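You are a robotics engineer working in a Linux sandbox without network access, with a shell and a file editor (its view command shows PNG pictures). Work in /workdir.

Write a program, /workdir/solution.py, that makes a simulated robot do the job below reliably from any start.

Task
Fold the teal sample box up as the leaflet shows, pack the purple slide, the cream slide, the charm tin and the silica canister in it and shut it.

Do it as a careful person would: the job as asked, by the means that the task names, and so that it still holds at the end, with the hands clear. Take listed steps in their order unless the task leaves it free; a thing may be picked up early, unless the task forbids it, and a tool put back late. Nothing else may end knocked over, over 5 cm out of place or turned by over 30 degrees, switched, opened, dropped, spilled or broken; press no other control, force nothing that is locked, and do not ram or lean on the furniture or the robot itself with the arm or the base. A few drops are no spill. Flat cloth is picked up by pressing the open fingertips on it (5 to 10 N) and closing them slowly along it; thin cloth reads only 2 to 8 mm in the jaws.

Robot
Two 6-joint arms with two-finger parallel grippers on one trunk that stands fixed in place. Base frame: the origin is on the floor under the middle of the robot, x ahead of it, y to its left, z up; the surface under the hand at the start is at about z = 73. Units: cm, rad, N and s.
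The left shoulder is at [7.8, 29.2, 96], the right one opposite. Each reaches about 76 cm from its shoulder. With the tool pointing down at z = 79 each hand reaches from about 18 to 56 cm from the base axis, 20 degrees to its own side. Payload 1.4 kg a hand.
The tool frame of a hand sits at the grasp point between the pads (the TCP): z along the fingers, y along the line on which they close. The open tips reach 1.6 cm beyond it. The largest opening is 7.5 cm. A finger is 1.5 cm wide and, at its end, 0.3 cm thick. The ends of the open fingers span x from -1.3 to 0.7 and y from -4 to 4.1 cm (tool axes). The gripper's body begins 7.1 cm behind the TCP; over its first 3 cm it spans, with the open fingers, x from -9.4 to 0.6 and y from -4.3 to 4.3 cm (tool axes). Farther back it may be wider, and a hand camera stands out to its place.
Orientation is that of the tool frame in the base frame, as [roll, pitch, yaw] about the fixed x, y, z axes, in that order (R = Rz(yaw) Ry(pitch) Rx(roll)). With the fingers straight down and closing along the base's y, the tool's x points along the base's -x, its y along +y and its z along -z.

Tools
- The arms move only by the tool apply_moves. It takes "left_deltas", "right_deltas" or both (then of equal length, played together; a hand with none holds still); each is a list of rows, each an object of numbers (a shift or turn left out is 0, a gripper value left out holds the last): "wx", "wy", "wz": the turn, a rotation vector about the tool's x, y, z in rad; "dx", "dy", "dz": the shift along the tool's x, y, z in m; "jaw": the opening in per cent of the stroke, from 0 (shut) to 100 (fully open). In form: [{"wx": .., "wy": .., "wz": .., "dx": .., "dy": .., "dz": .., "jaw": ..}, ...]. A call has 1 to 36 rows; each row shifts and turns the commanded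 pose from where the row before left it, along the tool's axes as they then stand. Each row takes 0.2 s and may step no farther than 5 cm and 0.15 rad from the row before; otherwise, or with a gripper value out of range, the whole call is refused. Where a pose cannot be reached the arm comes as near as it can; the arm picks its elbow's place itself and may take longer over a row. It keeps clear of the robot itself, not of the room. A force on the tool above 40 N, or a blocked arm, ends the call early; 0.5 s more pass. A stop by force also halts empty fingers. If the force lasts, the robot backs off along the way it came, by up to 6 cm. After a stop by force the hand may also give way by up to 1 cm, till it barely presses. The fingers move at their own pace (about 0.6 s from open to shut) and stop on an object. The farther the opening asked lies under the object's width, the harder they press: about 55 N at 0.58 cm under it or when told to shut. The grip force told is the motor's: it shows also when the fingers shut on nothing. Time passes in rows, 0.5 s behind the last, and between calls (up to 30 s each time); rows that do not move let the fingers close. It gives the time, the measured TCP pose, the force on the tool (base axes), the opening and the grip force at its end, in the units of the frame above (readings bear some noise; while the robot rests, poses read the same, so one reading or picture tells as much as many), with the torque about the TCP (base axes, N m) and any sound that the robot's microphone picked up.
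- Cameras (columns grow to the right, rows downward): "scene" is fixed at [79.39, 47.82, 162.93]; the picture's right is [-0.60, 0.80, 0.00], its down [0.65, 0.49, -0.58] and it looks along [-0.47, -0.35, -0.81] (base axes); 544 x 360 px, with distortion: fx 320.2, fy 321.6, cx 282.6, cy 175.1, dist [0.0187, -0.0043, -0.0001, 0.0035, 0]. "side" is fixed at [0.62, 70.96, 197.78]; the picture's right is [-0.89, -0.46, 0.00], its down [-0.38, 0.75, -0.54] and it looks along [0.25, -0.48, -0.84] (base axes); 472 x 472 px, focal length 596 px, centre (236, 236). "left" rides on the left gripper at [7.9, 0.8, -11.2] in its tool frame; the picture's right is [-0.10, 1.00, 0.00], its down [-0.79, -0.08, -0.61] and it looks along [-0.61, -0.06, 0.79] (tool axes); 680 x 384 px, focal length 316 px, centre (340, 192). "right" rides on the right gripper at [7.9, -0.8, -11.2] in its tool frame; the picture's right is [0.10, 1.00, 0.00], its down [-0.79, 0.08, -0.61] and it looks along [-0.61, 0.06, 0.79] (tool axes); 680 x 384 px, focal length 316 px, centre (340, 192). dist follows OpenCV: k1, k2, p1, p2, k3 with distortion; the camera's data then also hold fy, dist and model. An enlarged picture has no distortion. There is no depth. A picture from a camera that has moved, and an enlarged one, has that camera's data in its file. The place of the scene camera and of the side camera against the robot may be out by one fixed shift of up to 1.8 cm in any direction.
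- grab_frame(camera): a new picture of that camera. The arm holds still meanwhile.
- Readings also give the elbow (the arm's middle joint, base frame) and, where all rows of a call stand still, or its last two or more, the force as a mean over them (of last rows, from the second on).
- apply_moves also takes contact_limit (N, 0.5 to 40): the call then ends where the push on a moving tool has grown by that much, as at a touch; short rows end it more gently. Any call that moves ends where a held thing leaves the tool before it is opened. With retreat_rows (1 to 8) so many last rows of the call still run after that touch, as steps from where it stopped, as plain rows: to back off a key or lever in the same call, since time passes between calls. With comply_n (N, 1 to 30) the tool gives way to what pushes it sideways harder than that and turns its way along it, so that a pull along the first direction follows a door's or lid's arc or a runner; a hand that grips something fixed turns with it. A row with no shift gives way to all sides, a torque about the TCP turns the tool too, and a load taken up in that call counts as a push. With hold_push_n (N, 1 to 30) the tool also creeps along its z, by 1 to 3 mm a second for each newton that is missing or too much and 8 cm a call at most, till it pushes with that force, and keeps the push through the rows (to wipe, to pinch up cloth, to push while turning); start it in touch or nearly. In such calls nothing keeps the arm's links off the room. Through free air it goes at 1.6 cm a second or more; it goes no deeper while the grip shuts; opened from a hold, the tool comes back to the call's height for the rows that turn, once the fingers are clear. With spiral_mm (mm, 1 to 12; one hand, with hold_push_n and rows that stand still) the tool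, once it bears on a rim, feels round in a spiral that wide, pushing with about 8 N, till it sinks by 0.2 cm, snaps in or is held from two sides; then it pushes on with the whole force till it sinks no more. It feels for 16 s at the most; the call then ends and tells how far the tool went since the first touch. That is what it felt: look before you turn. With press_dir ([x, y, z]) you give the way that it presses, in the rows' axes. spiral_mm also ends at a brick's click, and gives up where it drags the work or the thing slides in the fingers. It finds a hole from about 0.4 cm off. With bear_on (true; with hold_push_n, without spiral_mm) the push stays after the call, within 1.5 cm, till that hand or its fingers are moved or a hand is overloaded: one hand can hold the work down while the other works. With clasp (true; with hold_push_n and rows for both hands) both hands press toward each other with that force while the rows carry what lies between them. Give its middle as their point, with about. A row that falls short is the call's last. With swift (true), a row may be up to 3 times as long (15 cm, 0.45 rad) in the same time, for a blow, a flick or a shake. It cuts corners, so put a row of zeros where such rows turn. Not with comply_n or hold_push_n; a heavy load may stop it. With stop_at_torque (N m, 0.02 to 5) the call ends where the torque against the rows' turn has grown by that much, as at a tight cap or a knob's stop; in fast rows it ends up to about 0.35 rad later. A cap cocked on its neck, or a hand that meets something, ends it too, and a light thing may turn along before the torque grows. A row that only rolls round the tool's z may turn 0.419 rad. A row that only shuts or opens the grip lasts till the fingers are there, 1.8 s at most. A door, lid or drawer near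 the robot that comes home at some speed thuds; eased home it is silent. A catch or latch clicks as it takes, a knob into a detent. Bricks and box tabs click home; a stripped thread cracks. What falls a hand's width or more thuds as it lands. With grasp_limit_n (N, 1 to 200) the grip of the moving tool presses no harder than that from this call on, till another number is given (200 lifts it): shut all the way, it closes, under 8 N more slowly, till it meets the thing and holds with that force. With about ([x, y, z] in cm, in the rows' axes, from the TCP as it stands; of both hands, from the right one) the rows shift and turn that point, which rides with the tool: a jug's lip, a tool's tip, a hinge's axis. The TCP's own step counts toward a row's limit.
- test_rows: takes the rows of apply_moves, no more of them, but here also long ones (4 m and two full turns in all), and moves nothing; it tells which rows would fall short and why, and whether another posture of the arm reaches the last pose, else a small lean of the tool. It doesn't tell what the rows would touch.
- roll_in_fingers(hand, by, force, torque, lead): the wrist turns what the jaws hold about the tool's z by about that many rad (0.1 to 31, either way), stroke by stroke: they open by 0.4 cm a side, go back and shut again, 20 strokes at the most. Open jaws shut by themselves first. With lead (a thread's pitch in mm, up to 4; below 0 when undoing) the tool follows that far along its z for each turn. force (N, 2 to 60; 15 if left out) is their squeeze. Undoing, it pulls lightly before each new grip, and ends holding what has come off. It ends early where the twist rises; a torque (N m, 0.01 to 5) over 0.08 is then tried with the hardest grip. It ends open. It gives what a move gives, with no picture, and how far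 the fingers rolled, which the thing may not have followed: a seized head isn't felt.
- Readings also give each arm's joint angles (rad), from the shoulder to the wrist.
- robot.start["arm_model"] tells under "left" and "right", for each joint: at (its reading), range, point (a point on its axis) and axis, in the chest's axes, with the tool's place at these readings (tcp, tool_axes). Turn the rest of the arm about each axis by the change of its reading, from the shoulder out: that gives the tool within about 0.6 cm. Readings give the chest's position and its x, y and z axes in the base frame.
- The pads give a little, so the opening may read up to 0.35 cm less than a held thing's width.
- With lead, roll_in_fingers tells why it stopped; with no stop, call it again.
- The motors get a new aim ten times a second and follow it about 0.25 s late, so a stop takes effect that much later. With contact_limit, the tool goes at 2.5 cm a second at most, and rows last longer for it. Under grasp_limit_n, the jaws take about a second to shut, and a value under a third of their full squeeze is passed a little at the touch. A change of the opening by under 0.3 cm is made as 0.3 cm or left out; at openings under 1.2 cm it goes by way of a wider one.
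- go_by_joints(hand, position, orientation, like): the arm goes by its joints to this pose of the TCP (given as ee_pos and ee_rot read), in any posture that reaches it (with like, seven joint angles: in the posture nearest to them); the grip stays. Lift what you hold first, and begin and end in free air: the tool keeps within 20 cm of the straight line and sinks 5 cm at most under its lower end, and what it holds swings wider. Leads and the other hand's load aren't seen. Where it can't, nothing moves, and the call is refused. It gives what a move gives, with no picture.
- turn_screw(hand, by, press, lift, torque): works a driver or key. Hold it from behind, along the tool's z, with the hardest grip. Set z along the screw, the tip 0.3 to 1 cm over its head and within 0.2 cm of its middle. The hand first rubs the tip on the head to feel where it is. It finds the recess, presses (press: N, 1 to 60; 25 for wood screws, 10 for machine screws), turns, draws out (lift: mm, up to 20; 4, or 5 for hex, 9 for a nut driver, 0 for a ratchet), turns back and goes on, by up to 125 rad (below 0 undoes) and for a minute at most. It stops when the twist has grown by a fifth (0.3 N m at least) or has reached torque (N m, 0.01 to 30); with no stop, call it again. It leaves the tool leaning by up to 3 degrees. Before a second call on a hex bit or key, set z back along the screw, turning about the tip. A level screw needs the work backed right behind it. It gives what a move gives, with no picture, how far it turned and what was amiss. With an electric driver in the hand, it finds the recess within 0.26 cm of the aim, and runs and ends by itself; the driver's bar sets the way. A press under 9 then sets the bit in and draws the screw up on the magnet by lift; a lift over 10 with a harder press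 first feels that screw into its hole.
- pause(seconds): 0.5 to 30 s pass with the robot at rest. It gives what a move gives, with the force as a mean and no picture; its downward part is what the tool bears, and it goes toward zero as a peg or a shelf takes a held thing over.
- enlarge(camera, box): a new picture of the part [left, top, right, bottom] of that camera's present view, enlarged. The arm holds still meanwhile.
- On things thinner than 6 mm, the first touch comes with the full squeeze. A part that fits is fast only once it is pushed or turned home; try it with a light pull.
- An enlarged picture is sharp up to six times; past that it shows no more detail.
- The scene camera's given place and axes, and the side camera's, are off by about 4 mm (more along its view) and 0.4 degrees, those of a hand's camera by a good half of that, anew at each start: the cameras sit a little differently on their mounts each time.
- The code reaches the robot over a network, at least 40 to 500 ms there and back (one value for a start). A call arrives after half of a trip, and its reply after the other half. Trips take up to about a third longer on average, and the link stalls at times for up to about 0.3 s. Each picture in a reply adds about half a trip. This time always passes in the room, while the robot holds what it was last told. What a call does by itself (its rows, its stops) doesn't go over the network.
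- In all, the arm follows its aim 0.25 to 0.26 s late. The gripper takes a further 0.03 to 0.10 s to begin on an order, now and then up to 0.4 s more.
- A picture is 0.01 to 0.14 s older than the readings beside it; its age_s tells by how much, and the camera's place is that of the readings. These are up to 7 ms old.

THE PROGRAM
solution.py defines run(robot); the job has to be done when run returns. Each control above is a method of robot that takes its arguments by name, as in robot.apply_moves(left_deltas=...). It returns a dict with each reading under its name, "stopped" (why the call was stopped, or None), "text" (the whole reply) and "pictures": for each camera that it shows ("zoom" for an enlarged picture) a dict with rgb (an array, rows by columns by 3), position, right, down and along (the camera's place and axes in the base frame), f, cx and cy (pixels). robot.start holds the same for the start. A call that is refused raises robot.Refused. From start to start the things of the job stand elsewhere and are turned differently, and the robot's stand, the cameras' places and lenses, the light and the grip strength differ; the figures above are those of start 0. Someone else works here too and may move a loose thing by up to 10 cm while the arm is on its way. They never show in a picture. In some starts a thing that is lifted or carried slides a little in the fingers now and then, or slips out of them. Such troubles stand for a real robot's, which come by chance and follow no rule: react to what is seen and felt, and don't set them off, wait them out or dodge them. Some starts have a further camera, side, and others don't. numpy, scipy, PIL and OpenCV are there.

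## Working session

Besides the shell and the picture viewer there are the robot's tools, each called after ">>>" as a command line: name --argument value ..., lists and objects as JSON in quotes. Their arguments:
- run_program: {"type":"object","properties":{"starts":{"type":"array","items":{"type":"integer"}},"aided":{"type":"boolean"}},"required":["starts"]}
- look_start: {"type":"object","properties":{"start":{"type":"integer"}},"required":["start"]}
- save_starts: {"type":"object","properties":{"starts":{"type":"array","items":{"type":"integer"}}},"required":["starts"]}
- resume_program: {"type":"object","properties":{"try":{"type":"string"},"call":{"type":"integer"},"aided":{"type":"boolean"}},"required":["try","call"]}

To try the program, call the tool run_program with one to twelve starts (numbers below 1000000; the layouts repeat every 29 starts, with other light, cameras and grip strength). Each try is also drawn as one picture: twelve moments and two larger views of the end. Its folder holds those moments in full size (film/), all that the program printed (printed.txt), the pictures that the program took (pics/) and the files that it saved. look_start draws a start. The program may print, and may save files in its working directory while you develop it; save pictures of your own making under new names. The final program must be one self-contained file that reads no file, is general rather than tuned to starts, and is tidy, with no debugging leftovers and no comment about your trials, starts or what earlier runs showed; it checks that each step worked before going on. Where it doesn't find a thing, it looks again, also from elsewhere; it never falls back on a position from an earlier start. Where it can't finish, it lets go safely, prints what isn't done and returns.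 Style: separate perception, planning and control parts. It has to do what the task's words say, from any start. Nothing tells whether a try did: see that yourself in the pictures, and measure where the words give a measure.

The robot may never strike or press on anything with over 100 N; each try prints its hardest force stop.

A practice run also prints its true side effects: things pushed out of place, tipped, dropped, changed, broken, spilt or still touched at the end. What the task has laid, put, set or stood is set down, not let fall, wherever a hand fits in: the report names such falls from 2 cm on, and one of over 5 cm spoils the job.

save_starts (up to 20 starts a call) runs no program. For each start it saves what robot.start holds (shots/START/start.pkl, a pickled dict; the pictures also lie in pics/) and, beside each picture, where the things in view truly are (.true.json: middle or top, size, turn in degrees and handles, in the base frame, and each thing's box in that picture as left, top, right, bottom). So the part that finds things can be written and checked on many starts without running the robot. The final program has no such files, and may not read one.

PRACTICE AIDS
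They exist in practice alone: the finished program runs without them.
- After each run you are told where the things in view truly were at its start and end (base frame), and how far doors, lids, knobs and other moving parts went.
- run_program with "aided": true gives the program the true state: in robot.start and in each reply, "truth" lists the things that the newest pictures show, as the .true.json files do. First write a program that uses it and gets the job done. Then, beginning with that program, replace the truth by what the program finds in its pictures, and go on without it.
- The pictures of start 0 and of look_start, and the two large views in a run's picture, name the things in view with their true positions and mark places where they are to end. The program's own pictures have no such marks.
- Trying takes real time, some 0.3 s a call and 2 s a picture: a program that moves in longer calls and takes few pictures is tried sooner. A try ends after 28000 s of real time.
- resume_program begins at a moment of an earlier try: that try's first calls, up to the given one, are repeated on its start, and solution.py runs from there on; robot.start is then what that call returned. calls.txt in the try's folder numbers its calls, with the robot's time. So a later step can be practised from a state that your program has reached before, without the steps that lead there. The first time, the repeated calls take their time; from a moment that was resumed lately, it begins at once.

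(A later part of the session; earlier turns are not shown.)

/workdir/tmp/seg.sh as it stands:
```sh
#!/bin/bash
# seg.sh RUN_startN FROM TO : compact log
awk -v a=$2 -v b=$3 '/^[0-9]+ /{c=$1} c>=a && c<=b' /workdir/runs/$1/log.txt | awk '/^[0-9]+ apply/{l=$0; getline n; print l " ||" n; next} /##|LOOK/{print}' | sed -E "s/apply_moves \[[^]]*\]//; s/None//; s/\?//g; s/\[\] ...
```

>>> run_program --starts '[592,580,581,582,584,585]' --aided true

```text
start 592: the program ran to its end; ended at 1805 s after 642 calls; force stops 1, the hardest at 40 N; side effects: none; picture: runs/136_start592/film.png
truly, at the start (base frame, cm): teal sample box middle [43.2, -16.0, 73.1], turned -164.0 degrees; purple slide middle [48.9, 25.5, 75.2], turned -54.0 degrees; teal sample box inside top [43.2, -16.2, 73.3], turned -164.0 degrees; cream slide middle [63.0, 19.7, 75.2], turned -8.0 degrees; charm tin middle [52.6, -53.0, 74.1], turned -174.0 degrees; silica canister middle [32.2, -40.3, 74.5], turned -109.0 degrees; teal sample box right back ear middle [32.9, -29.6, 73.1], turned to 0.0 degrees (shut 90.0, open 0.0); gift tray middle [50.0, 55.0, 74.1], turned -90.0 degrees; teal sample box right side middle [30.1, -19.7, 73.1], turned to 0.0 degrees (shut 90.0, open 0.0); teal sample box right lid wing middle [37.0, -39.7, 73.1], turned to 0.0 degrees (shut 90.0, open 0.0); teal sample box back wall middle [46.1, -26.2, 73.1], turned to -0.0 degrees (shut 90.0, open 0.0); folded teal t-shirt middle [56.3, 54.9, 74.4], turned -91.0 degrees; teal sample box lid middle [48.9, -35.9, 73.1], turned to -0.0 degrees (shut 90.0, open 0.0); teal sample box right front ear middle [27.3, -9.9, 73.1], turned to -0.0 degrees (shut 90.0, open 0.0); teal sample box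 lid flap middle [51.5, -45.2, 73.1], turned to -0.0 degrees (shut 90.0, open 0.0); teal sample box front wall middle [40.2, -5.8, 73.1], turned to -0.0 degrees (shut 90.0, open 0.0)
truly, at the end (base frame, cm): teal sample box middle [42.8, 7.6, 73.1], turned 179.0 degrees; purple slide middle [45.0, 9.8, 75.5], turned -95.0 degrees; teal sample box inside top [42.8, 7.5, 73.3], turned 179.0 degrees; cream slide middle [44.3, 3.5, 75.5], turned 80.0 degrees; charm tin middle [36.2, 9.7, 74.4], turned -73.0 degrees; silica canister middle [35.5, 4.9, 74.8], turned -20.0 degrees; teal sample box right front ear middle [35.3, 15.1, 76.1], turned to 89.6 degrees (shut 90.0, open 0.0); teal sample box wall top middle [43.0, 15.0, 79.1], turned to 87.5 degrees (shut 90.0, open 0.0); teal sample box front wall middle [43.0, 15.3, 76.1], turned to 89.6 degrees (shut 90.0, open 0.0); teal sample box inner wall middle [43.0, 14.6, 76.2], turned to 92.3 degrees (shut 90.0, open 0.0); teal sample box lid flap middle [43.0, 14.2, 76.0], turned to 84.9 degrees (shut 90.0, open 0.0); teal sample box right side middle [32.2, 7.8, 76.1], turned to 90.0 degrees (shut 90.0, open 0.0); gift tray middle [50.0, 55.0, 74.1], turned -90.0 degrees; teal sample box right lid wing middle [32.7, 7.4, 76.5], turned to 93.0 degrees (shut 90.0, open 0.0); teal sample box left front ear middle [50.7, 14.8, 76.1], turned to 89.6 degrees (shut 90.0, open 0.0); teal sample box lid middle [42.8, 6.9, 78.8], turned to 94.3 degrees (shut 90.0, open 0.0)
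truly, parts that move: teal sample box right back ear turns from 90 (shut) to 0 (open) degrees: 0 at the start, -39.9 to 172 on the way, 89.5 at the end; teal sample box right side turns from 90 (shut) to 0 (open) degrees: 0 at the start, 0 to 149.6 on the way, 90 at the end; teal sample box right lid wing turns from 90 (shut) to 0 (open) degrees: 0 at the start, 0 to 172 on the way, 93 at the end; teal sample box back wall turns from 90 (shut) to 0 (open) degrees: -0 at the start, -0.1 to 90.5 on the way, 88 at the end; teal sample box lid turns from 90 (shut) to 0 (open) degrees: -0 at the start, -0.7 to 94.3 on the way, 94.3 at the end; teal sample box right front ear turns from 90 (shut) to 0 (open) degrees: -0 at the start, -39.5 to 172 on the way, 89.6 at the end; teal sample box lid flap turns from 90 (shut) to 0 (open) degrees: -0 at the start, -0 to 105.3 on the way, 84.9 at the end; teal sample box front wall turns from 90 (shut) to 0 (open) degrees: -0 at the start, -0.2 to 90.6 on the way, 89.6 at the end
0 c29 [29.1 -65.2 0.5]
1 c90 purp>table crea>table crea>table sili>table
2 c238 boxx2 !stopped in row 1 (left hand): the force on the tool passed i s-=10x2 s-=89 box s+=15 s+=89x2
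3 c331 fe+=95 be+=93 fe-=93 be-=93
4 c397 inner=7 front=43 front=89 front=88
5 c513 w-=12 w-=94 w+=8 w+=93 flap=12 flap=53 back=31
6 c529 purp>box
7 c545 crea>box
8 c563 char>box
9 c580 sili>box
11 c637 lid=82 lid=85
END [42.8 7.6 179.0] front=90 top=88 inner=92 back=88? lid=94 flap=85 s+=90 s-=90? fe+=90 fe-=90 be+=90? be-=90? w+=93 w-=94? purp[-2.2 -2.2 2.5] crea[-1.6 4.1 2.5] char[6.6 -2.0 1.4] sili[7.3 2.8 1.8]

start 580: the program ran to its end; ended at 1771 s after 625 calls; force stops 0; side effects: none; picture: runs/136_start580/film.png
truly, at the start (base frame, cm): teal sample box middle [37.0, 2.1, 73.1], turned 170.0 degrees; purple slide middle [32.5, 32.4, 75.2], turned -51.0 degrees; teal sample box inside top [37.0, 1.9, 73.3], turned 170.0 degrees; cream slide middle [54.7, 38.5, 75.2], turned -23.0 degrees; charm tin middle [28.6, -46.8, 74.1], turned -79.0 degrees; teal sample box lid middle [33.5, -18.3, 73.1], turned to -0.0 degrees (shut 90.0, open 0.0); teal sample box left lid wing middle [45.7, -20.8, 73.1], turned to 0.0 degrees (shut 90.0, open 0.0); teal sample box lid flap middle [31.9, -27.8, 73.1], turned to -0.0 degrees (shut 90.0, open 0.0); teal sample box back wall middle [35.2, -8.4, 73.1], turned to -0.0 degrees (shut 90.0, open 0.0); teal sample box left back ear middle [48.7, -10.3, 73.1], turned to 0.0 degrees (shut 90.0, open 0.0); teal sample box front wall middle [38.8, 12.6, 73.1], turned to -0.0 degrees (shut 90.0, open 0.0); teal sample box right front ear middle [25.3, 14.5, 73.1], turned to -0.0 degrees (shut 90.0, open 0.0); teal sample box right side middle [23.6, 4.4, 73.1], turned to 0.0 degrees (shut 90.0, open 0.0); teal sample box wall top middle [39.3, 15.8, 73.1], turned to -0.0 degrees (shut 90.0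, open 0.0); teal sample box inner wall middle [39.9, 19.0, 73.1], turned to -0.0 degrees (shut 90.0, open 0.0); teal sample box right lid wing middle [21.2, -16.6, 73.1], turned to 0.0 degrees (shut 90.0, open 0.0)
truly, at the end (base frame, cm): teal sample box middle [41.9, 9.2, 73.1], turned -179.0 degrees; purple slide middle [44.1, 11.6, 75.5], turned -91.0 degrees; teal sample box inside top [41.9, 9.0, 73.3], turned -179.0 degrees; cream slide middle [44.3, 5.1, 75.5], turned -91.0 degrees; teal sample box right front ear middle [34.0, 16.4, 76.1], turned to 89.6 degrees (shut 90.0, open 0.0); teal sample box wall top middle [41.8, 16.5, 79.1], turned to 87.7 degrees (shut 90.0, open 0.0); teal sample box front wall middle [41.7, 16.8, 76.1], turned to 89.6 degrees (shut 90.0, open 0.0); teal sample box inner wall middle [41.8, 16.2, 76.2], turned to 92.7 degrees (shut 90.0, open 0.0); teal sample box lid flap middle [41.8, 15.7, 75.9], turned to 84.2 degrees (shut 90.0, open 0.0); gift tray middle [40.0, 60.0, 74.1], turned -90.0 degrees; teal sample box right side middle [31.2, 9.0, 76.1], turned to 89.8 degrees (shut 90.0, open 0.0); teal sample box right lid wing middle [31.7, 8.5, 76.5], turned to 91.0 degrees (shut 90.0, open 0.0); teal sample box left front ear middle [49.5, 16.6, 76.1], turned to 89.6 degrees (shut 90.0, open 0.0); teal sample box lid middle [41.9, 8.4, 78.7], turned to 94.4 degrees (shut 90.0, open 0.0); folded teal t-shirt middle [46.3, 59.9, 74.4], turned -91.0 degrees; teal sample box right back ear middle [34.3, 1.7, 76.1], turned to 89.5 degrees (shut 90.0, open 0.0)
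truly, parts that move: teal sample box lid turns from 90 (shut) to 0 (open) degrees: -0 at the start, -1.1 to 94.4 on the way, 94.4 at the end; teal sample box left lid wing turns from 90 (shut) to 0 (open) degrees: 0 at the start, 0 to 172 on the way, 92.5 at the end; teal sample box lid flap turns from 90 (shut) to 0 (open) degrees: -0 at the start, -0 to 102.4 on the way, 84.2 at the end; teal sample box back wall turns from 90 (shut) to 0 (open) degrees: -0 at the start, -1.6 to 90.5 on the way, 88 at the end; teal sample box left back ear turns from 90 (shut) to 0 (open) degrees: 0 at the start, -37.9 to 172 on the way, 89.5 at the end; teal sample box front wall turns from 90 (shut) to 0 (open) degrees: -0 at the start, -0.2 to 90.6 on the way, 89.6 at the end; teal sample box right front ear turns from 90 (shut) to 0 (open) degrees: -0 at the start, -15.7 to 172 on the way, 89.6 at the end; teal sample box right side turns from 90 (shut) to 0 (open) degrees: 0 at the start, 0 to 138.2 on the way, 89.8 at the end
0 c29 [18.0 -61.0 0.0]
1 c46 purp>table
2 c189 box s-=7 s-=89 box s+=8 s+=87x3
3 c291 fe+=96 be+=95 fe-=93 box be-=93
4 c357 inner=6 front=43 front=90 front=90
5 c502 w-=11x2 w-=94 box w+=13x2 w+=93 flap=10 flap=54 back=32
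6 c518 purp>box
7 c534 crea>box
8 c553 char>box
9 c570 sili>box
11 c619 lid=88 lid=82
END [41.9 9.2 -179.0] front=90 top=88 inner=93 back=88? lid=94 flap=84 s+=90 s-=90? fe+=90 fe-=90 be+=90? be-=90? w+=91 w-=92? purp[-2.2 -2.4 2.5] crea[-2.3 4.1 2.5] char[7.3 -1.9 1.4] sili[6.8 4.3 1.8]

start 581: the program ran to its end; ended at 1777 s after 613 calls; force stops 2, the hardest at 40 N; side effects: none; picture: runs/136_start581/film.png
truly, at the start (base frame, cm): teal sample box middle [41.2, 4.8, 73.1], turned 161.0 degrees; purple slide middle [39.0, 35.6, 75.2], turned -84.0 degrees; teal sample box inside top [41.1, 4.6, 73.3], turned 161.0 degrees; cream slide middle [63.1, 36.7, 75.2], turned -53.0 degrees; charm tin middle [31.9, -32.4, 74.1], turned 32.0 degrees; silica canister middle [56.2, -42.4, 74.5], turned -149.0 degrees; teal sample box lid middle [34.3, -14.8, 73.1], turned to -0.0 degrees (shut 90.0, open 0.0); teal sample box back wall middle [37.7, -5.3, 73.1], turned to -0.0 degrees (shut 90.0, open 0.0); teal sample box right lid wing middle [22.5, -11.0, 73.1], turned to 0.0 degrees (shut 90.0, open 0.0); teal sample box right back ear middle [24.9, -0.4, 73.1], turned to 0.0 degrees (shut 90.0, open 0.0); teal sample box lid flap middle [31.1, -23.9, 73.1], turned to -0.0 degrees (shut 90.0, open 0.0); teal sample box left lid wing middle [45.9, -19.3, 73.1], turned to 0.0 degrees (shut 90.0, open 0.0); teal sample box right front ear middle [31.7, 18.9, 73.1], turned to -0.0 degrees (shut 90.0, open 0.0); teal sample box right side middle [28.3, 9.3, 73.1], turned to 0.0 degrees (shut 90.0, open 0.0); teal sample box left back ear middle [50.6, -9.4, 73.1], turned to 0.0 degrees (shut 90.0, open 0.0); teal sample box front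 wall middle [44.7, 14.8, 73.1], turned to -0.0 degrees (shut 90.0, open 0.0)
truly, at the end (base frame, cm): teal sample box middle [43.2, 5.3, 73.1], turned 178.0 degrees; purple slide middle [45.5, 7.4, 75.5], turned -93.0 degrees; teal sample box inside top [43.2, 5.1, 73.3], turned 178.0 degrees; cream slide middle [45.1, 1.3, 75.5], turned -95.0 degrees; charm tin middle [35.9, 7.7, 74.4], turned -71.0 degrees; silica canister middle [36.0, 2.6, 74.8], turned -28.0 degrees; teal sample box wall top middle [43.5, 12.6, 79.1], turned to 80.6 degrees (shut 90.0, open 0.0); teal sample box right front ear middle [35.7, 12.9, 76.1], turned to 89.6 degrees (shut 90.0, open 0.0); teal sample box front wall middle [43.5, 12.9, 76.1], turned to 89.6 degrees (shut 90.0, open 0.0); teal sample box inner wall middle [43.4, 12.2, 76.3], turned to 98.6 degrees (shut 90.0, open 0.0); teal sample box lid flap middle [43.4, 11.8, 75.9], turned to 85.3 degrees (shut 90.0, open 0.0); teal sample box left front ear middle [51.2, 12.3, 76.1], turned to 89.6 degrees (shut 90.0, open 0.0); teal sample box right side middle [32.5, 5.6, 76.1], turned to 89.7 degrees (shut 90.0, open 0.0); teal sample box right lid wing middle [33.1, 5.2, 76.5], turned to 93.3 degrees (shut 90.0, open 0.0); teal sample box lid middle [43.2, 4.6, 78.7], turned to 94.6 degrees (shut 90.0, open 0.0); gift tray middle [45.0, 65.0, 74.1], turned -90.0 degrees
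truly, parts that move: teal sample box lid turns from 90 (shut) to 0 (open) degrees: -0 at the start, -1 to 94.6 on the way, 94.6 at the end; teal sample box back wall turns from 90 (shut) to 0 (open) degrees: -0 at the start, -0.7 to 90.5 on the way, 88 at the end; teal sample box right lid wing turns from 90 (shut) to 0 (open) degrees: 0 at the start, 0 to 172 on the way, 93.3 at the end; teal sample box right back ear turns from 90 (shut) to 0 (open) degrees: 0 at the start, -25.7 to 172 on the way, 89.8 at the end; teal sample box lid flap turns from 90 (shut) to 0 (open) degrees: -0 at the start, -0 to 102.5 on the way, 85.3 at the end; teal sample box left lid wing turns from 90 (shut) to 0 (open) degrees: 0 at the start, 0 to 172 on the way, 94.6 at the end; teal sample box right front ear turns from 90 (shut) to 0 (open) degrees: -0 at the start, -25.5 to 172 on the way, 89.6 at the end; teal sample box right side turns from 90 (shut) to 0 (open) degrees: 0 at the start, 0 to 145 on the way, 89.7 at the end
0 c29 [24.9 -55.0 2.5]
1 c64 purp>table char>table
2 c212 boxx2 s-=14 s-=87 box !stopped in row 3 (left hand): the force on the tool passed i !stopped in row 8 (right hand): the force on the tool passed  s+=13x2 s+=87x2
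3 c300 fe+=95 be+=93 fe-=93 be-=92
4 c363 inner=7 front=42 front=91 front=91
5 c490 !stopped in row 11 (right hand): the arm was blocked; the com w-=17x2 w-=95 w+=8 w+=93 flap=10 flap=55 back=32
6 c506 purp>box
7 c521 crea>box
8 c538 char>box
9 c555 sili>box
11 c608 lid=84 lid=83
END [43.2 5.3 178.0] front=90 top=81 inner=99 back=88? lid=95 flap=85 s+=90 s-=90? fe+=90 fe-=90 be+=90? be-=90? w+=93 w-=95? purp[-2.2 -2.2 2.5] crea[-2.0 3.9 2.5] char[7.4 -2.1 1.4] sili[7.1 2.9 1.8]

start 582: the program ran to its end; ended at 1903 s after 599 calls; force stops 0; side effects: none; picture: runs/136_start582/film.png
truly, at the start (base frame, cm): teal sample box middle [40.6, 3.1, 73.1], turned 144.0 degrees; purple slide middle [34.3, 33.4, 75.2], turned -147.0 degrees; teal sample box inside top [40.5, 3.0, 73.3], turned 144.0 degrees; cream slide middle [53.7, 33.9, 75.2], turned 83.0 degrees; charm tin middle [46.5, -37.5, 74.1], turned -114.0 degrees; silica canister middle [40.7, -39.0, 74.5], turned -165.0 degrees; teal sample box left lid wing middle [38.4, -21.2, 73.1], turned to 0.0 degrees (shut 90.0, open 0.0); teal sample box lid middle [28.5, -13.7, 73.1], turned to -0.0 degrees (shut 90.0, open 0.0); teal sample box left back ear middle [45.7, -13.2, 73.1], turned to 0.0 degrees (shut 90.0, open 0.0); teal sample box back wall middle [34.4, -5.5, 73.1], turned to -0.0 degrees (shut 90.0, open 0.0); teal sample box right side middle [29.6, 11.1, 73.1], turned to 0.0 degrees (shut 90.0, open 0.0); teal sample box right front ear middle [35.6, 19.4, 73.1], turned to -0.0 degrees (shut 90.0, open 0.0); teal sample box lid flap middle [22.9, -21.5, 73.1], turned to -0.0 degrees (shut 90.0, open 0.0); teal sample box right back ear middle [23.6, 2.8, 73.1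], turned to 0.0 degrees (shut 90.0, open 0.0); teal sample box left side middle [51.7, -4.9, 73.1], turned to 0.0 degrees (shut 90.0, open 0.0); teal sample box front wall middle [46.9, 11.7, 73.1], turned to -0.0 degrees (shut 90.0, open 0.0)
truly, at the end (base frame, cm): teal sample box middle [42.0, 8.0, 73.1], turned -180.0 degrees; purple slide middle [44.3, 10.4, 75.5], turned -91.0 degrees; teal sample box inside top [42.0, 7.9, 73.3], turned -180.0 degrees; cream slide middle [44.7, 4.3, 75.5], turned 89.0 degrees; silica canister middle [34.4, 5.0, 74.8], turned -105.0 degrees; teal sample box wall top middle [42.0, 15.4, 79.1], turned to 82.0 degrees (shut 90.0, open 0.0); teal sample box right front ear middle [34.3, 15.4, 76.1], turned to 89.6 degrees (shut 90.0, open 0.0); teal sample box front wall middle [42.0, 15.7, 76.1], turned to 89.6 degrees (shut 90.0, open 0.0); teal sample box inner wall middle [42.0, 15.0, 76.2], turned to 97.3 degrees (shut 90.0, open 0.0); teal sample box lid flap middle [42.0, 14.6, 75.9], turned to 85.2 degrees (shut 90.0, open 0.0); teal sample box right side middle [31.3, 8.0, 76.1], turned to 89.7 degrees (shut 90.0, open 0.0); teal sample box left front ear middle [49.7, 15.4, 76.1], turned to 89.6 degrees (shut 90.0, open 0.0); teal sample box right lid wing middle [31.9, 7.6, 76.5], turned to 93.6 degrees (shut 90.0, open 0.0); teal sample box lid middle [42.0, 7.3, 78.7], turned to 94.6 degrees (shut 90.0, open 0.0); gift tray middle [45.0, 65.0, 74.1], turned -90.0 degrees; teal sample box left lid wing middle [52.0, 7.6, 76.5], turned to 95.4 degrees (shut 90.0, open 0.0)
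truly, parts that move: teal sample box left lid wing turns from 90 (shut) to 0 (open) degrees: 0 at the start, 0 to 172 on the way, 95.4 at the end; teal sample box lid turns from 90 (shut) to 0 (open) degrees: -0 at the start, -0.9 to 94.6 on the way, 94.6 at the end; teal sample box left back ear turns from 90 (shut) to 0 (open) degrees: 0 at the start, -34.5 to 164.6 on the way, 89.5 at the end; teal sample box back wall turns from 90 (shut) to 0 (open) degrees: -0 at the start, -0.4 to 90.4 on the way, 88 at the end; teal sample box right side turns from 90 (shut) to 0 (open) degrees: 0 at the start, 0 to 137.4 on the way, 89.7 at the end; teal sample box right front ear turns from 90 (shut) to 0 (open) degrees: -0 at the start, -11.5 to 172 on the way, 89.6 at the end; teal sample box lid flap turns from 90 (shut) to 0 (open) degrees: -0 at the start, -0 to 102.3 on the way, 85.2 at the end; teal sample box right back ear turns from 90 (shut) to 0 (open) degrees: 0 at the start, -11.7 to 172 on the way, 89.6 at the end
0 c29 [22.0 -55.7 -0.5]
1 c64 purp>table crea>table
2 c193 boxx2 s-=8 s-=88 box s+=9 s+=86x2
3 c284 fe+=98 be+=95 fe-=94 be-=90
4 c350 inner=7 front=45 front=90 front=90
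5 c474 w-=8 w-=97 w+=12x2 w+=95 flap=7 flap=53 back=32
6 c491 purp>box
7 c509 crea>box
8 c526 char>box
9 c543 sili>box
11 c594 lid=85 lid=93
END [42.0 8.0 -180.0] front=90 top=82 inner=97 back=88? lid=95 flap=85 s+=90 s-=90? fe+=90 fe-=90 be+=90? be-=90? w+=94 w-=95? purp[-2.3 -2.4 2.5] crea[-2.7 3.7 2.5] char[7.5 -1.9 1.4] sili[7.6 3.0 1.8]

start 584: the program ran to its end; ended at 1886 s after 629 calls; force stops 0; side effects: none; picture: runs/136_start584/film.png
truly, at the start (base frame, cm): teal sample box middle [41.2, 5.8, 73.1], turned -179.0 degrees; purple slide middle [29.1, 44.7, 75.2], turned -108.0 degrees; teal sample box inside top [41.2, 5.6, 73.3], turned -179.0 degrees; cream slide middle [52.5, 45.4, 75.2], turned 34.0 degrees; charm tin middle [26.9, -25.5, 74.1], turned 13.0 degrees; silica canister middle [43.0, -36.8, 74.5], turned 57.0 degrees; teal sample box wall top middle [41.0, 19.7, 73.1], turned to -0.0 degrees (shut 90.0, open 0.0); teal sample box inner wall middle [41.0, 22.9, 73.1], turned to -0.0 degrees (shut 90.0, open 0.0); teal sample box front wall middle [41.1, 16.4, 73.1], turned to -0.0 degrees (shut 90.0, open 0.0); teal sample box right front ear middle [27.5, 15.8, 73.1], turned to -0.0 degrees (shut 90.0, open 0.0); teal sample box right lid wing middle [29.1, -15.5, 73.1], turned to 0.0 degrees (shut 90.0, open 0.0); teal sample box right back ear middle [27.8, -4.7, 73.1], turned to 0.0 degrees (shut 90.0, open 0.0); teal sample box right side middle [27.6, 5.6, 73.1], turned to 0.0 degrees (shut 90.0, open 0.0); teal sample box lid middle [41.5, -14.9, 73.1], turned to -0.0 degrees (shut 90.0, open 0.0); teal sample box back wall middle [41.4, -4.8, 73.1], turned to -0.0 degrees (shut 90.0, open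 0.0); teal sample box left front ear middle [54.7, 16.2, 73.1], turned to -0.0 degrees (shut 90.0, open 0.0)
truly, at the end (base frame, cm): teal sample box middle [42.7, 31.6, 73.1], turned -177.0 degrees; purple slide middle [44.6, 35.3, 75.5], turned -89.0 degrees; teal sample box inside top [42.7, 31.5, 73.3], turned -177.0 degrees; cream slide middle [44.6, 28.8, 75.5], turned -89.0 degrees; charm tin middle [35.2, 35.0, 74.4], turned 74.0 degrees; silica canister middle [35.3, 29.7, 74.8], turned 63.0 degrees; teal sample box wall top middle [42.3, 39.0, 79.1], turned to 84.0 degrees (shut 90.0, open 0.0); teal sample box right front ear middle [34.6, 38.6, 76.1], turned to 89.6 degrees (shut 90.0, open 0.0); teal sample box right side middle [32.0, 31.1, 76.1], turned to 89.2 degrees (shut 90.0, open 0.0); teal sample box inner wall middle [42.3, 38.6, 76.2], turned to 95.3 degrees (shut 90.0, open 0.0); teal sample box front wall middle [42.3, 39.3, 76.1], turned to 89.6 degrees (shut 90.0, open 0.0); teal sample box right back ear middle [35.3, 23.9, 76.1], turned to 90.0 degrees (shut 90.0, open 0.0); teal sample box right lid wing middle [33.6, 14.7, 83.5], turned to 95.1 degrees (shut 90.0, open 0.0); teal sample box left front ear middle [50.0, 39.4, 76.1], turned to 89.6 degrees (shut 90.0, open 0.0); teal sample box back wall middle [43.2, 21.7, 75.1], turned to 40.3 degrees (shut 90.0, open 0.0); teal sample box lid middle [43.6, 14.0, 81.6], turned to 0.1 degrees (shut 90.0, open 0.0)
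truly, parts that move: teal sample box wall top turns from 90 (shut) to 0 (open) degrees: -0 at the start, -0.1 to 96.7 on the way, 84 at the end; teal sample box inner wall turns from 90 (shut) to 0 (open) degrees: -0 at the start, -0 to 109.6 on the way, 95.3 at the end; teal sample box front wall turns from 90 (shut) to 0 (open) degrees: -0 at the start, -0.2 to 90.6 on the way, 89.6 at the end; teal sample box right front ear turns from 90 (shut) to 0 (open) degrees: -0 at the start, -13.7 to 172 on the way, 89.6 at the end; teal sample box right lid wing turns from 90 (shut) to 0 (open) degrees: 0 at the start, 0 to 172 on the way, 95.1 at the end; teal sample box right back ear turns from 90 (shut) to 0 (open) degrees: 0 at the start, -13.8 to 172 on the way, 90 at the end; teal sample box right side turns from 90 (shut) to 0 (open) degrees: 0 at the start, 0 to 138.5 on the way, 89.2 at the end; teal sample box lid turns from 90 (shut) to 0 (open) degrees: -0 at the start, -1 to 7.3 on the way, 0.1 at the end
0 c29 [17.9 -45.8 0.5]
1 c46 char>table
2 c167 box s-=7 s-=90 box s+=10 s+=86x2
3 c267 fe+=95 be+=94 box fe-=94 be-=92
4 c335 inner=7 front=42 front=89 front=89
5 c469 w-=12x2 w-=95 box w+=11 w+=94 flap=10 flap=55 back=32
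6 c485 purp>box
7 c500 crea>box
8 c517 char>box
9 c534 sili>box
FAIL shutting the box 625 the two hands cannot get there together lid=36x3 [42.7 31.6 -177.0] front=90 top=84 inner=95 back=40 flap=55? s+=89 s-=90? fe+=90 fe-=90 be+=90 be-=90? w+=95 w-=94?

start 585: the program ran to its end; ended at 1997 s after 660 calls; force stops 0; side effects: none; picture: runs/136_start585/film.png
truly, at the start (base frame, cm): teal sample box middle [44.2, -2.7, 73.1], turned 166.0 degrees; purple slide middle [29.7, 23.4, 75.2], turned -172.0 degrees; teal sample box inside top [44.1, -2.9, 73.3], turned 166.0 degrees; cream slide middle [51.4, 31.9, 75.2], turned -149.0 degrees; charm tin middle [53.8, -52.2, 74.1], turned -57.0 degrees; silica canister middle [41.6, -44.8, 74.5], turned 54.0 degrees; teal sample box right front ear middle [33.4, 10.5, 73.1], turned to -0.0 degrees (shut 90.0, open 0.0); teal sample box right side middle [30.9, 0.5, 73.1], turned to 0.0 degrees (shut 90.0, open 0.0); teal sample box front wall middle [46.7, 7.6, 73.1], turned to -0.0 degrees (shut 90.0, open 0.0); teal sample box wall top middle [47.5, 10.8, 73.1], turned to -0.0 degrees (shut 90.0, open 0.0); teal sample box inner wall middle [48.2, 14.0, 73.1], turned to -0.0 degrees (shut 90.0, open 0.0); teal sample box lid flap middle [37.0, -32.2, 73.1], turned to -0.0 degrees (shut 90.0, open 0.0); teal sample box right back ear middle [28.5, -9.5, 73.1], turned to 0.0 degrees (shut 90.0, open 0.0); teal sample box back wall middle [41.7, -13.0, 73.1], turned to -0.0 degrees (shut 90.0, open 0.0); teal sample box right lid wing middle [27.1, -20.2, 73.1], turned to 0.0 degrees (shut 90.0, open 0.0); teal sample box left front ear middle [59.8, 4.0, 73.1], turned to -0.0 degrees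 (shut 90.0, open 0.0)
truly, at the end (base frame, cm): teal sample box middle [41.9, 7.4, 73.1], turned 179.0 degrees; purple slide middle [43.3, 9.5, 75.5], turned 88.0 degrees; teal sample box inside top [41.9, 7.2, 73.3], turned 179.0 degrees; cream slide middle [45.0, 3.2, 75.5], turned 92.0 degrees; charm tin middle [34.9, 8.7, 74.4], turned -148.0 degrees; silica canister middle [34.9, 5.1, 74.8], turned 174.0 degrees; teal sample box wall top middle [42.0, 14.7, 79.1], turned to 85.3 degrees (shut 90.0, open 0.0); teal sample box right front ear middle [34.3, 14.9, 76.1], turned to 89.6 degrees (shut 90.0, open 0.0); teal sample box front wall middle [42.1, 15.1, 76.1], turned to 89.5 degrees (shut 90.0, open 0.0); teal sample box inner wall middle [42.0, 14.3, 76.2], turned to 94.0 degrees (shut 90.0, open 0.0); gift tray middle [45.0, 55.0, 74.1], turned -90.0 degrees; teal sample box lid flap middle [42.0, 13.9, 75.9], turned to 85.2 degrees (shut 90.0, open 0.0); teal sample box left front ear middle [49.8, 14.6, 76.1], turned to 89.6 degrees (shut 90.0, open 0.0); teal sample box right side middle [31.3, 7.6, 76.1], turned to 89.7 degrees (shut 90.0, open 0.0); teal sample box right lid wing middle [31.9, 7.1, 76.5], turned to 93.9 degrees (shut 90.0, open 0.0); folded teal t-shirt middle [51.3, 54.9, 74.4], turned -91.0 degrees
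truly, parts that move: teal sample box right front ear turns from 90 (shut) to 0 (open) degrees: -0 at the start, -13.4 to 172 on the way, 89.6 at the end; teal sample box right side turns from 90 (shut) to 0 (open) degrees: 0 at the start, 0 to 139.7 on the way, 89.7 at the end; teal sample box front wall turns from 90 (shut) to 0 (open) degrees: -0 at the start, -0.2 to 90.6 on the way, 89.5 at the end; teal sample box wall top turns from 90 (shut) to 0 (open) degrees: -0 at the start, -0.3 to 90.6 on the way, 85.3 at the end; teal sample box inner wall turns from 90 (shut) to 0 (open) degrees: -0 at the start, -0 to 101.2 on the way, 94 at the end; teal sample box lid flap turns from 90 (shut) to 0 (open) degrees: -0 at the start, -0 to 106.1 on the way, 85.2 at the end; teal sample box right back ear turns from 90 (shut) to 0 (open) degrees: 0 at the start, -13.5 to 172 on the way, 89.7 at the end; teal sample box back wall turns from 90 (shut) to 0 (open) degrees: -0 at the start, -1.7 to 90.5 on the way, 88 at the end
0 c29 [22.5 -65.5 0.0]
1 c81 purp>table crea>table crea>table crea>table
2 c206 box s-=11x2 s-=89 box s+=15 s+=86x2
3 c310 fe+=96 be+=96 fe-=94 box be-=93
4 c374 inner=7 front=43 front=91 front=90
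5 c536 w-=11 !out of reach w-=97x2 w+=10 w+=93 flap=10 flap=56 box back=31
6 c552 purp>box
7 c569 crea>box
8 c588 char>box
9 c605 sili>box
11 c655 lid=84 lid=83
END [41.9 7.4 179.0] front=90 top=85 inner=94 back=88? lid=95? flap=85 s+=90 s-=90? fe+=90 fe-=90 be+=90? be-=90? w+=94 w-=93? purp[-1.4 -2.1 2.5] crea[-3.2 4.1 2.5] char[7.0 -1.2 1.4] sili[7.0 2.4 1.8]
```

```bash
cd /workdir; W=210 tmp/seg.sh 136_start584 534 625 's/ (s\+|s-|fe\+|fe-|be\+|be-|w\+|w-|front|top|inner)=[0-9]+//g' | cut -c1-200
```

```text
534 LOOK left 0.74 n80 err[-0.9 0.3 1.1] be+95/84
534 SIGHT silica canister [34.5 4.8 -0.0] [35.4 4.6 74.8 57.0 0.0]
534 SIGHT cream slide [43.9 4.5 269.9] [44.6 4.1 75.5 -93.0 0.0]
534 SIGHT charm tin [34.7 10.0 0.0] [35.7 9.7 74.4 72.0 0.0]
534 STEP checking the packing
536 [42.9 7.6 179.0]  || l gap 0.6 1d F[2.9 -1.8 -0.0] w7.49 | r gap 0.4 1d F[1.3 -0.0 0.5] w7.49
537 LOOK left 0.96 n108 err[-0.9 0.3 1.2] be+95/84
537 SIGHT purple slide [44.2 10.6 268.8] [45.0 10.4 75.5 -94.0 0.0]
537 SIGHT charm tin [34.7 9.8 -0.0] [35.7 9.7 74.4 72.0 0.0]
539 [42.9 7.6 179.0]  || l gap 0.3 1d F[-4.6 3.9 -0.6] w7.49 | r gap 0.4 1d F[1.1 -0.1 0.3] w7.49
540 LOOK left 0.74 n51 err[-0.9 0.3 1.1] be+95/84
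540 SIGHT cream slide [43.8 4.3 269.3] [44.6 4.1 75.5 -93.0 0.0]
540 SIGHT silica canister [34.4 4.6 -0.0] [35.4 4.6 74.8 57.0 0.0]
542 [42.9 7.6 179.0]  || l gap 0.6 1d F[3.9 -2.0 -0.3] w7.49 | r gap 0.4 1d F[0.9 -0.1 0.0] w7.49
543 LOOK left -1.00 n0 err[-0.9 0.3 1.1] be+95/84
543 SIGHT charm tin [34.8 10.0 -0.0] [35.7 9.7 74.4 72.0 0.0]
543 SIGHT purple slide [44.3 10.9 -92.2] [45.0 10.4 75.5 -94.0 0.0]
543 SIGHT silica canister [34.7 4.8 0.0] [35.4 4.6 74.8 57.0 0.0]
545 [42.9 7.6 179.0]  || l gap 0.4 1d F[-3.8 2.5 -0.2] w7.49 | r gap 0.4 1d F[1.1 -0.3 0.4] w7.49
546 LOOK left 0.75 n83 err[-0.9 0.2 1.1] be+95/84
546 SIGHT silica canister [34.6 4.7 0.0] [35.4 4.6 74.8 57.0 0.0]
546 SIGHT cream slide [43.9 4.5 269.3] [44.6 4.1 75.5 -93.0 0.0]
546 SIGHT charm tin [34.7 9.9 -0.0] [35.7 9.7 74.4 72.0 0.0]
546 STEP shutting the box
546 TRY the flap is not tucked in ('lid',) 1
547 [42.9 7.6 179.0]  || l gap 0.2 1d F[2.4 0.1 1.0] w7.49 | r gap 0.4 1d F[0.9 -0.3 0.4] w7.49
548 [42.9 7.6 179.0]  || l gap 0.2 1d F[1.1 0.0 0.6] w7.49 | r gap 0.4 1d F[-0.5 -0.0 -0.3] w0.0
549 BEGIN left m=0.00 p=[0.0 -8.1 7.7] z=[0.00 0.50 -0.87] x=[-0.00 0.87 0.50]
550 [42.9 7.6 179.0]  || l gap 0.4 1d F[-0.9 0.1 0.8] w0.0 | r gap 0.4 1d F[-0.4 0.2 -0.7] w0.0
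551 LOOK left 0.97 n116 err[-0.9 0.3 1.1] be+95/84
552 [42.9 7.6 179.0]  || l gap 0.4 1d F[1.2 -0.2 -1.2] w0.0 | r gap 0.4 1d F[-0.7 0.2 -1.6] w0.0
552 BEGIN right m=0.00 p=[0.0 26.4 5.4] z=[0.00 -0.78 -0.62] x=[1.00 0.00 0.00]
553 [42.9 7.6 179.0]  || l gap 0.3 1d F[0.3 0.2 0.5] w0.0 | r gap 0.2 1d F[-1.1 0.3 0.5] w0.0
554 LOOK right 0.97 n168 err[-0.9 0.3 1.2] 
555 [43.3 9.9 -179.0] t5  || l gap 0.7 2d F[0.3 1.7 0.0] w0.0 | r gap 1.1 1d F[-2.9 -3.4 2.6] w0.0
556 [43.3 10.1 -178.0] t9  || l gap 1.0 2d F[-0.1 1.7 -0.4] w0.0 | r gap 1.3 2d F[1.2 -4.0 1.1] w0.0
557 [43.1 16.1 -179.0]  || l gap 0.5 1d F[-0.5 0.1 -1.8] w0.0 | r gap 0.9 2d F[-2.1 -1.3 -0.4] w0.0
558 [43.1 16.1 -179.0]  || l gap 0.2 1d F[-0.2 -0.4 -0.2] w5.76 | r gap 0.8 2d F[-1.1 -1.1 0.6] w0.0
560 [43.1 16.1 -179.0]  || l gap 0.2 0d F[1.2 -0.4 1.0] w5.76 | r gap 0.8 2d F[-0.1 -1.1 0.4] w0.0
561 [43.1 16.1 -179.0]  || l gap 0.2 1d F[-3.7 2.2 -1.3] w5.76 | r gap 0.8 2d F[-1.1 -1.4 0.6] w0.0
562 LOOK left -1.00 n0 err[-1.1 -8.2 -0.8] back90/65 lid52/2 be+95/90
563 [43.1 16.1 -179.0]  || l gap 0.2 1d F[-1.2 1.0 0.8] w5.76 | r gap 0.8 1d F[-1.2 -1.8 1.4] w0.0
564 [43.1 19.2 -179.0]  || l gap 0.2 1d F[-2.9 1.1 0.3] w5.76 | r gap 0.4 0d F[-2.1 -1.9 0.6] w0.0
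565 [43.1 19.5 -179.0]  || l gap 0.3 0d F[-1.4 1.2 0.0] w5.06 | r gap 0.4 0d F[-0.7 1.1 -0.4] w0.0
566 [43.1 19.5 -179.0]  || l gap 0.8 1d F[-1.9 -0.9 -1.7] w6.96 | r gap 0.4 0d F[-0.4 1.1 -1.0] w0.0
567 [43.1 19.5 -179.0]  || l gap 0.8 1d F[0.1 0.9 -1.3] w6.96 | r gap 0.7 1d F[0.7 0.5 -0.6] w0.0
568 [43.1 19.5 -179.0]  || l gap 0.8 1d F[0.5 -0.2 -0.3] w6.96 | r gap 0.3 1d F[2.6 -0.4 1.0] w7.49
570 [43.1 19.5 -179.0]  || l gap 0.1 1d F[0.2 -0.3 1.4] w7.46 | r gap 0.3 1d F[1.4 -0.2 0.3] w7.49
571 LOOK left -1.00 n0 err[-1.1 -11.6 -0.8] back87/38 be+95/90
573 [43.1 19.5 -179.0]  || l gap 0.3 1d F[1.7 1.5 -1.8] w7.46 | r gap 0.3 1d F[1.2 -0.2 0.3] w7.49
574 LOOK left -1.00 n0 err[-1.1 -11.6 -0.8] back87/38 lid82/-0 be+95/90
575 [43.1 19.5 -179.0]  || l gap 0.3 0d F[1.5 -0.1 -0.4] w7.46 | r gap 0.3 1d F[0.8 0.1 0.6] w7.49
577 [43.1 19.5 -179.0]  || l gap 0.3 0d F[0.8 -0.2 -0.1] w7.46 | r gap 0.5 1d F[0.7 -0.9 0.8] w7.49
578 LOOK right -1.00 n0 err[-1.1 -11.6 -0.8] lid41/-0 flap62/55
580 [43.1 19.5 -179.0]  || l gap 0.3 0d F[0.8 -0.3 0.1] w7.46 | r gap 0.6 0d F[-5.8 -0.9 -1.1] w7.49
581 LOOK right 0.75 n106 err[-2.0 -10.1 1.1] back51/38 lid41/-0 flap62/55
583 [43.1 19.5 -179.0]  || l gap 0.3 0d F[-0.2 -0.6 0.0] w7.46 | r gap 0.4 1d F[-1.4 -6.6 -0.9] w7.49
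584 [43.1 19.5 -179.0]  || l gap 0.3 0d F[0.8 -0.1 -0.1] w7.46 | r gap 0.3 1d F[-0.9 -4.9 0.4] w7.49
585 LOOK right -1.00 n0 err[-2.0 -10.1 1.1] back87/38 lid82/-0 flap93/55 be+95/90
587 [43.1 19.5 -179.0]  || l gap 0.3 0d F[0.5 0.2 -0.1] w7.46 | r gap 0.5 1d F[1.7 1.4 0.9] w7.49
588 LOOK right 0.91 n308 err[-1.0 0.3 0.9] top80/84
588 TRY the flap is not tucked in ('lid',) 2
589 [43.1 19.5 -179.0]  || l gap 0.3 0d F[0.7 -0.0 -0.1] w7.46 | r gap 0.5 1d F[-0.0 -0.1 -0.5] w7.49
590 [43.1 19.5 -179.0]  || l gap 0.3 0d F[0.7 -0.1 -0.3] w7.46 | r gap 0.5 1d F[1.3 -0.2 0.1] w0.0
591 BEGIN left m=0.00 p=[0.0 -8.1 7.7] z=[0.00 0.50 -0.87] x=[0.00 0.87 0.50]
592 [43.1 19.5 -179.0]  || l gap 0.4 1d F[0.4 -0.2 1.0] w0.0 | r gap 0.5 1d F[1.0 -0.1 0.0] w0.0
593 LOOK left 0.99 n156 err[-1.2 0.5 1.2] inner102/95 be+95/90
594 [43.1 19.5 -179.0]  || l gap 0.4 0d F[0.0 0.0 0.3] w0.0 | r gap 0.5 1d F[0.6 0.2 0.6] w0.0
594 BEGIN right m=0.00 p=[0.0 24.9 8.6] z=[0.00 -0.77 -0.64] x=[1.00 -0.00 0.00]
595 [43.1 19.5 -179.0]  || l gap 0.4 0d F[-0.7 -0.3 0.3] w0.0 | r gap 0.7 1d F[-4.3 0.1 -0.2] w0.0
596 [43.1 19.5 -179.0]  || l gap 0.4 0d F[-1.0 -0.3 0.3] w0.0 | r gap 0.4 0d F[4.2 -0.8 -0.4] w0.0
597 LOOK right 0.95 n115 err[-1.2 0.5 1.2] inner103/95
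598 [43.2 21.7 -178.0] t14  || l gap 1.1 3d F[0.4 1.9 0.0] w0.0 | r gap 0.9 1d F[-8.0 -10.8 2.6] w0.0
599 [43.2 22.1 -177.0] t10  || l gap 1.4 3d F[-0.1 1.9 0.0] w0.0 | r gap 1.2 2d F[-7.2 -10.0 1.8] w0.0
600 [42.8 28.8 -177.0]  || l gap 0.5 2d F[-3.4 -1.3 0.4] w0.0 | r gap 0.3 1d F[-2.9 -3.1 0.7] w0.0
601 [42.8 28.8 -177.0]  || l gap 0.4 1d F[-0.1 -0.3 0.3] w5.81 | r gap 0.3 1d F[-2.8 -2.7 0.4] w0.0
603 [42.8 28.8 -177.0]  || l gap 0.3 0d F[1.6 0.3 1.1] w5.81 | r gap 0.3 1d F[-2.3 -2.7 0.3] w0.0
604 [42.8 28.8 -177.0]  || l gap 0.2 0d F[-3.6 1.2 -1.3] w5.81 | r gap 0.3 1d F[-2.2 -3.0 0.7] w0.0
605 LOOK left -1.00 n0 err[-0.9 -8.8 -0.8] back90/65 lid52/2 be+95/90
606 [42.8 28.8 -177.0]  || l gap 0.3 1d F[-0.6 0.1 0.4] w5.81 | r gap 0.3 1d F[-1.8 -1.8 1.1] w0.0
607 [42.7 31.1 -176.0]  || l gap 0.3 1d F[1.3 -0.8 -0.9] w5.81 | r gap 0.6 1d F[-2.5 -3.0 1.8] w0.0
608 [42.7 31.7 -177.0]  || l gap 0.3 0d F[0.7 0.5 0.6] w5.02 | r gap 0.6 1d F[-4.4 -0.2 1.7] w0.0
609 [42.7 31.7 -177.0]  || l gap 0.6 1d F[-1.8 0.6 -1.2] w7.01 | r gap 0.6 1d F[0.8 0.4 -0.6] w0.0
610 [42.7 31.7 -177.0]  || l gap 0.6 1d F[0.4 0.1 0.2] w7.01 | r gap 0.6 1d F[-4.6 -1.0 -1.0] w0.0
611 [42.7 31.6 -177.0]  || l gap 0.6 1d F[0.3 0.0 -0.9] w7.01 | r gap 0.3 1d F[1.6 -0.1 0.2] w7.49
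613 [42.7 31.6 -177.0]  || l gap 0.3 1d F[2.5 -0.2 1.0] w7.49 | r gap 0.3 1d F[0.7 -0.2 0.3] w7.49
614 LOOK left -1.00 n0 err[-0.8 -11.6 -0.8] back87/40 lid82/0 flap93/55 be+95/90
616 [42.7 31.6 -177.0]  || l gap 0.3 1d F[0.2 0.4 1.3] w7.49 | r gap 0.2 1d F[0.6 -0.4 0.3] w7.49
617 LOOK left -1.00 n0 err[-0.8 -11.6 -0.8] inner103/95 back87/40 lid82/0 be+95/90
618 [42.7 31.6 -177.0]  || l gap 0.3 1d F[0.1 0.4 -1.3] w7.49 | r gap 0.2 1d F[0.8 -0.4 0.2] w7.49
620 [42.7 31.6 -177.0]  || l gap 0.3 1d F[0.2 0.0 -0.6] w7.49 | r gap 0.3 0d F[-4.9 -0.7 -0.8] w7.49
621 LOOK right -1.00 n0 err[-0.8 -11.6 -0.8] inner103/95 lid41/0 flap62/55 be+95/90
623 [42.7 31.6 -177.0]  || l gap 0.3 1d F[0.3 0.2 -0.3] w7.49 | r gap 0.3 1d F[3.2 2.6 1.0] w7.49
624 LOOK right 0.88 n257 err[-1.5 0.3 1.5] inner103/95 lid36/0 flap48/55 be+95/90
624 TRY the flap is not tucked in ('lid',) 3
625 [42.7 31.6 -177.0]  || l gap 0.3 1d F[-0.0 0.1 -0.1] w7.49 | r gap 0.2 0d F[2.5 -0.6 0.8] w7.49
```

```bash
cd /workdir; sed -n '/^def on_lid/,/^def raising_strokes/p' src/c_planning.py; sed -n '/^def touching/,/^def /p' src/c_planning.py | head -30; ls runs/136_start584/v5[3-9]*.jpg runs/136_start584/v6*.jpg
```

```text
def on_lid(box, R, along, back, lid, **more):
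    """The aim at which the shut fingers hold the lid at these angles.

    A lid that is bent already is met at its hinge till the back wall stands, or its wings would land on the ears.
    """
    spot = along, 15 if lid > 25 and back < 90 else np.interp(back + lid, (30, 80, 140), (25.2, 23, 19.5))
    return touching(box.folded({"back": back, "lid": lid}), "lid", R, spot, -20, **more)


def lid_pushes(box, R, along, *ends):
    """Aims that get behind the lid and push it upright and on to these angles; R has the fingers upright."""
    def aim(back, lid, **more):
        tilt = np.interp(back + lid, (20, 120), (52, 44))
        return on_lid(box, rotation(box.crease("back")[1], -tilt) @ R, along, back, lid, **more)

    first = box.angles["back"], box.angles["lid"]
    ready = aim(*first, off=2.5, pace=2)
    ready = replace(ready, push=np.zeros(3))
    behind = replace(ready, pose=shifted(ready.pose, 5 * box.direction(EY)))
    course = [*np.linspace(first, (89.5, max(first[1], 14)), 6), *((90, max(first[1], lid)) for lid in ends)]
    return [raised(behind, 11), behind, ready] + [aim(*angles, pace=1.3) for angles in course]


def raising_strokes(box):
def touching(box, name, R, spot, rest, off=0.0, **more):
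    """The aim at which the shut fingers, their tip over a spot (x, y) of a panel, meet its outer face."""
    frame, panel = box.frames[name], PANELS[name]
    local = (SHUT_FINGERS - TIP) @ R.T @ frame[:3, :3] + (*spot, 0)
    over = ((local[:, :2] > panel.outline.min(0)) & (local[:, :2] < panel.outline.max(0))).all(1)
    first = np.argmax(np.where(over, local[:, 2], -9))
    lever = np.cross(local[first] - (*panel.hinge, 0), EZ) @ (*panel.axis, 0)
    push = frame[:3, 2] * crease_moment(name, box.angles[name], rest) / max(lever, 2)
    tip = moved(frame, (*spot, -local[first, 2] - off))
    return Aim(tool_pose(tip, R, TIP), 0, box, push, SHUT_FINGERS[first], **more)


def raised(aim, by, **changes):
runs/136_start584/v534_left.jpg
runs/136_start584/v537_left.jpg
runs/136_start584/v540_left.jpg
runs/136_start584/v543_left.jpg
runs/136_start584/v546_left.jpg
runs/136_start584/v551_left.jpg
runs/136_start584/v554_right.jpg
runs/136_start584/v562_left.jpg
runs/136_start584/v571_left.jpg
runs/136_start584/v574_left.jpg
runs/136_start584/v578_right.jpg
runs/136_start584/v581_right.jpg
runs/136_start584/v585_right.jpg
runs/136_start584/v588_right.jpg
runs/136_start584/v593_left.jpg
runs/136_start584/v597_right.jpg
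runs/136_start584/v605_left.jpg
runs/136_start584/v614_left.jpg
runs/136_start584/v617_left.jpg
runs/136_start584/v621_right.jpg
runs/136_start584/v624_right.jpg
```

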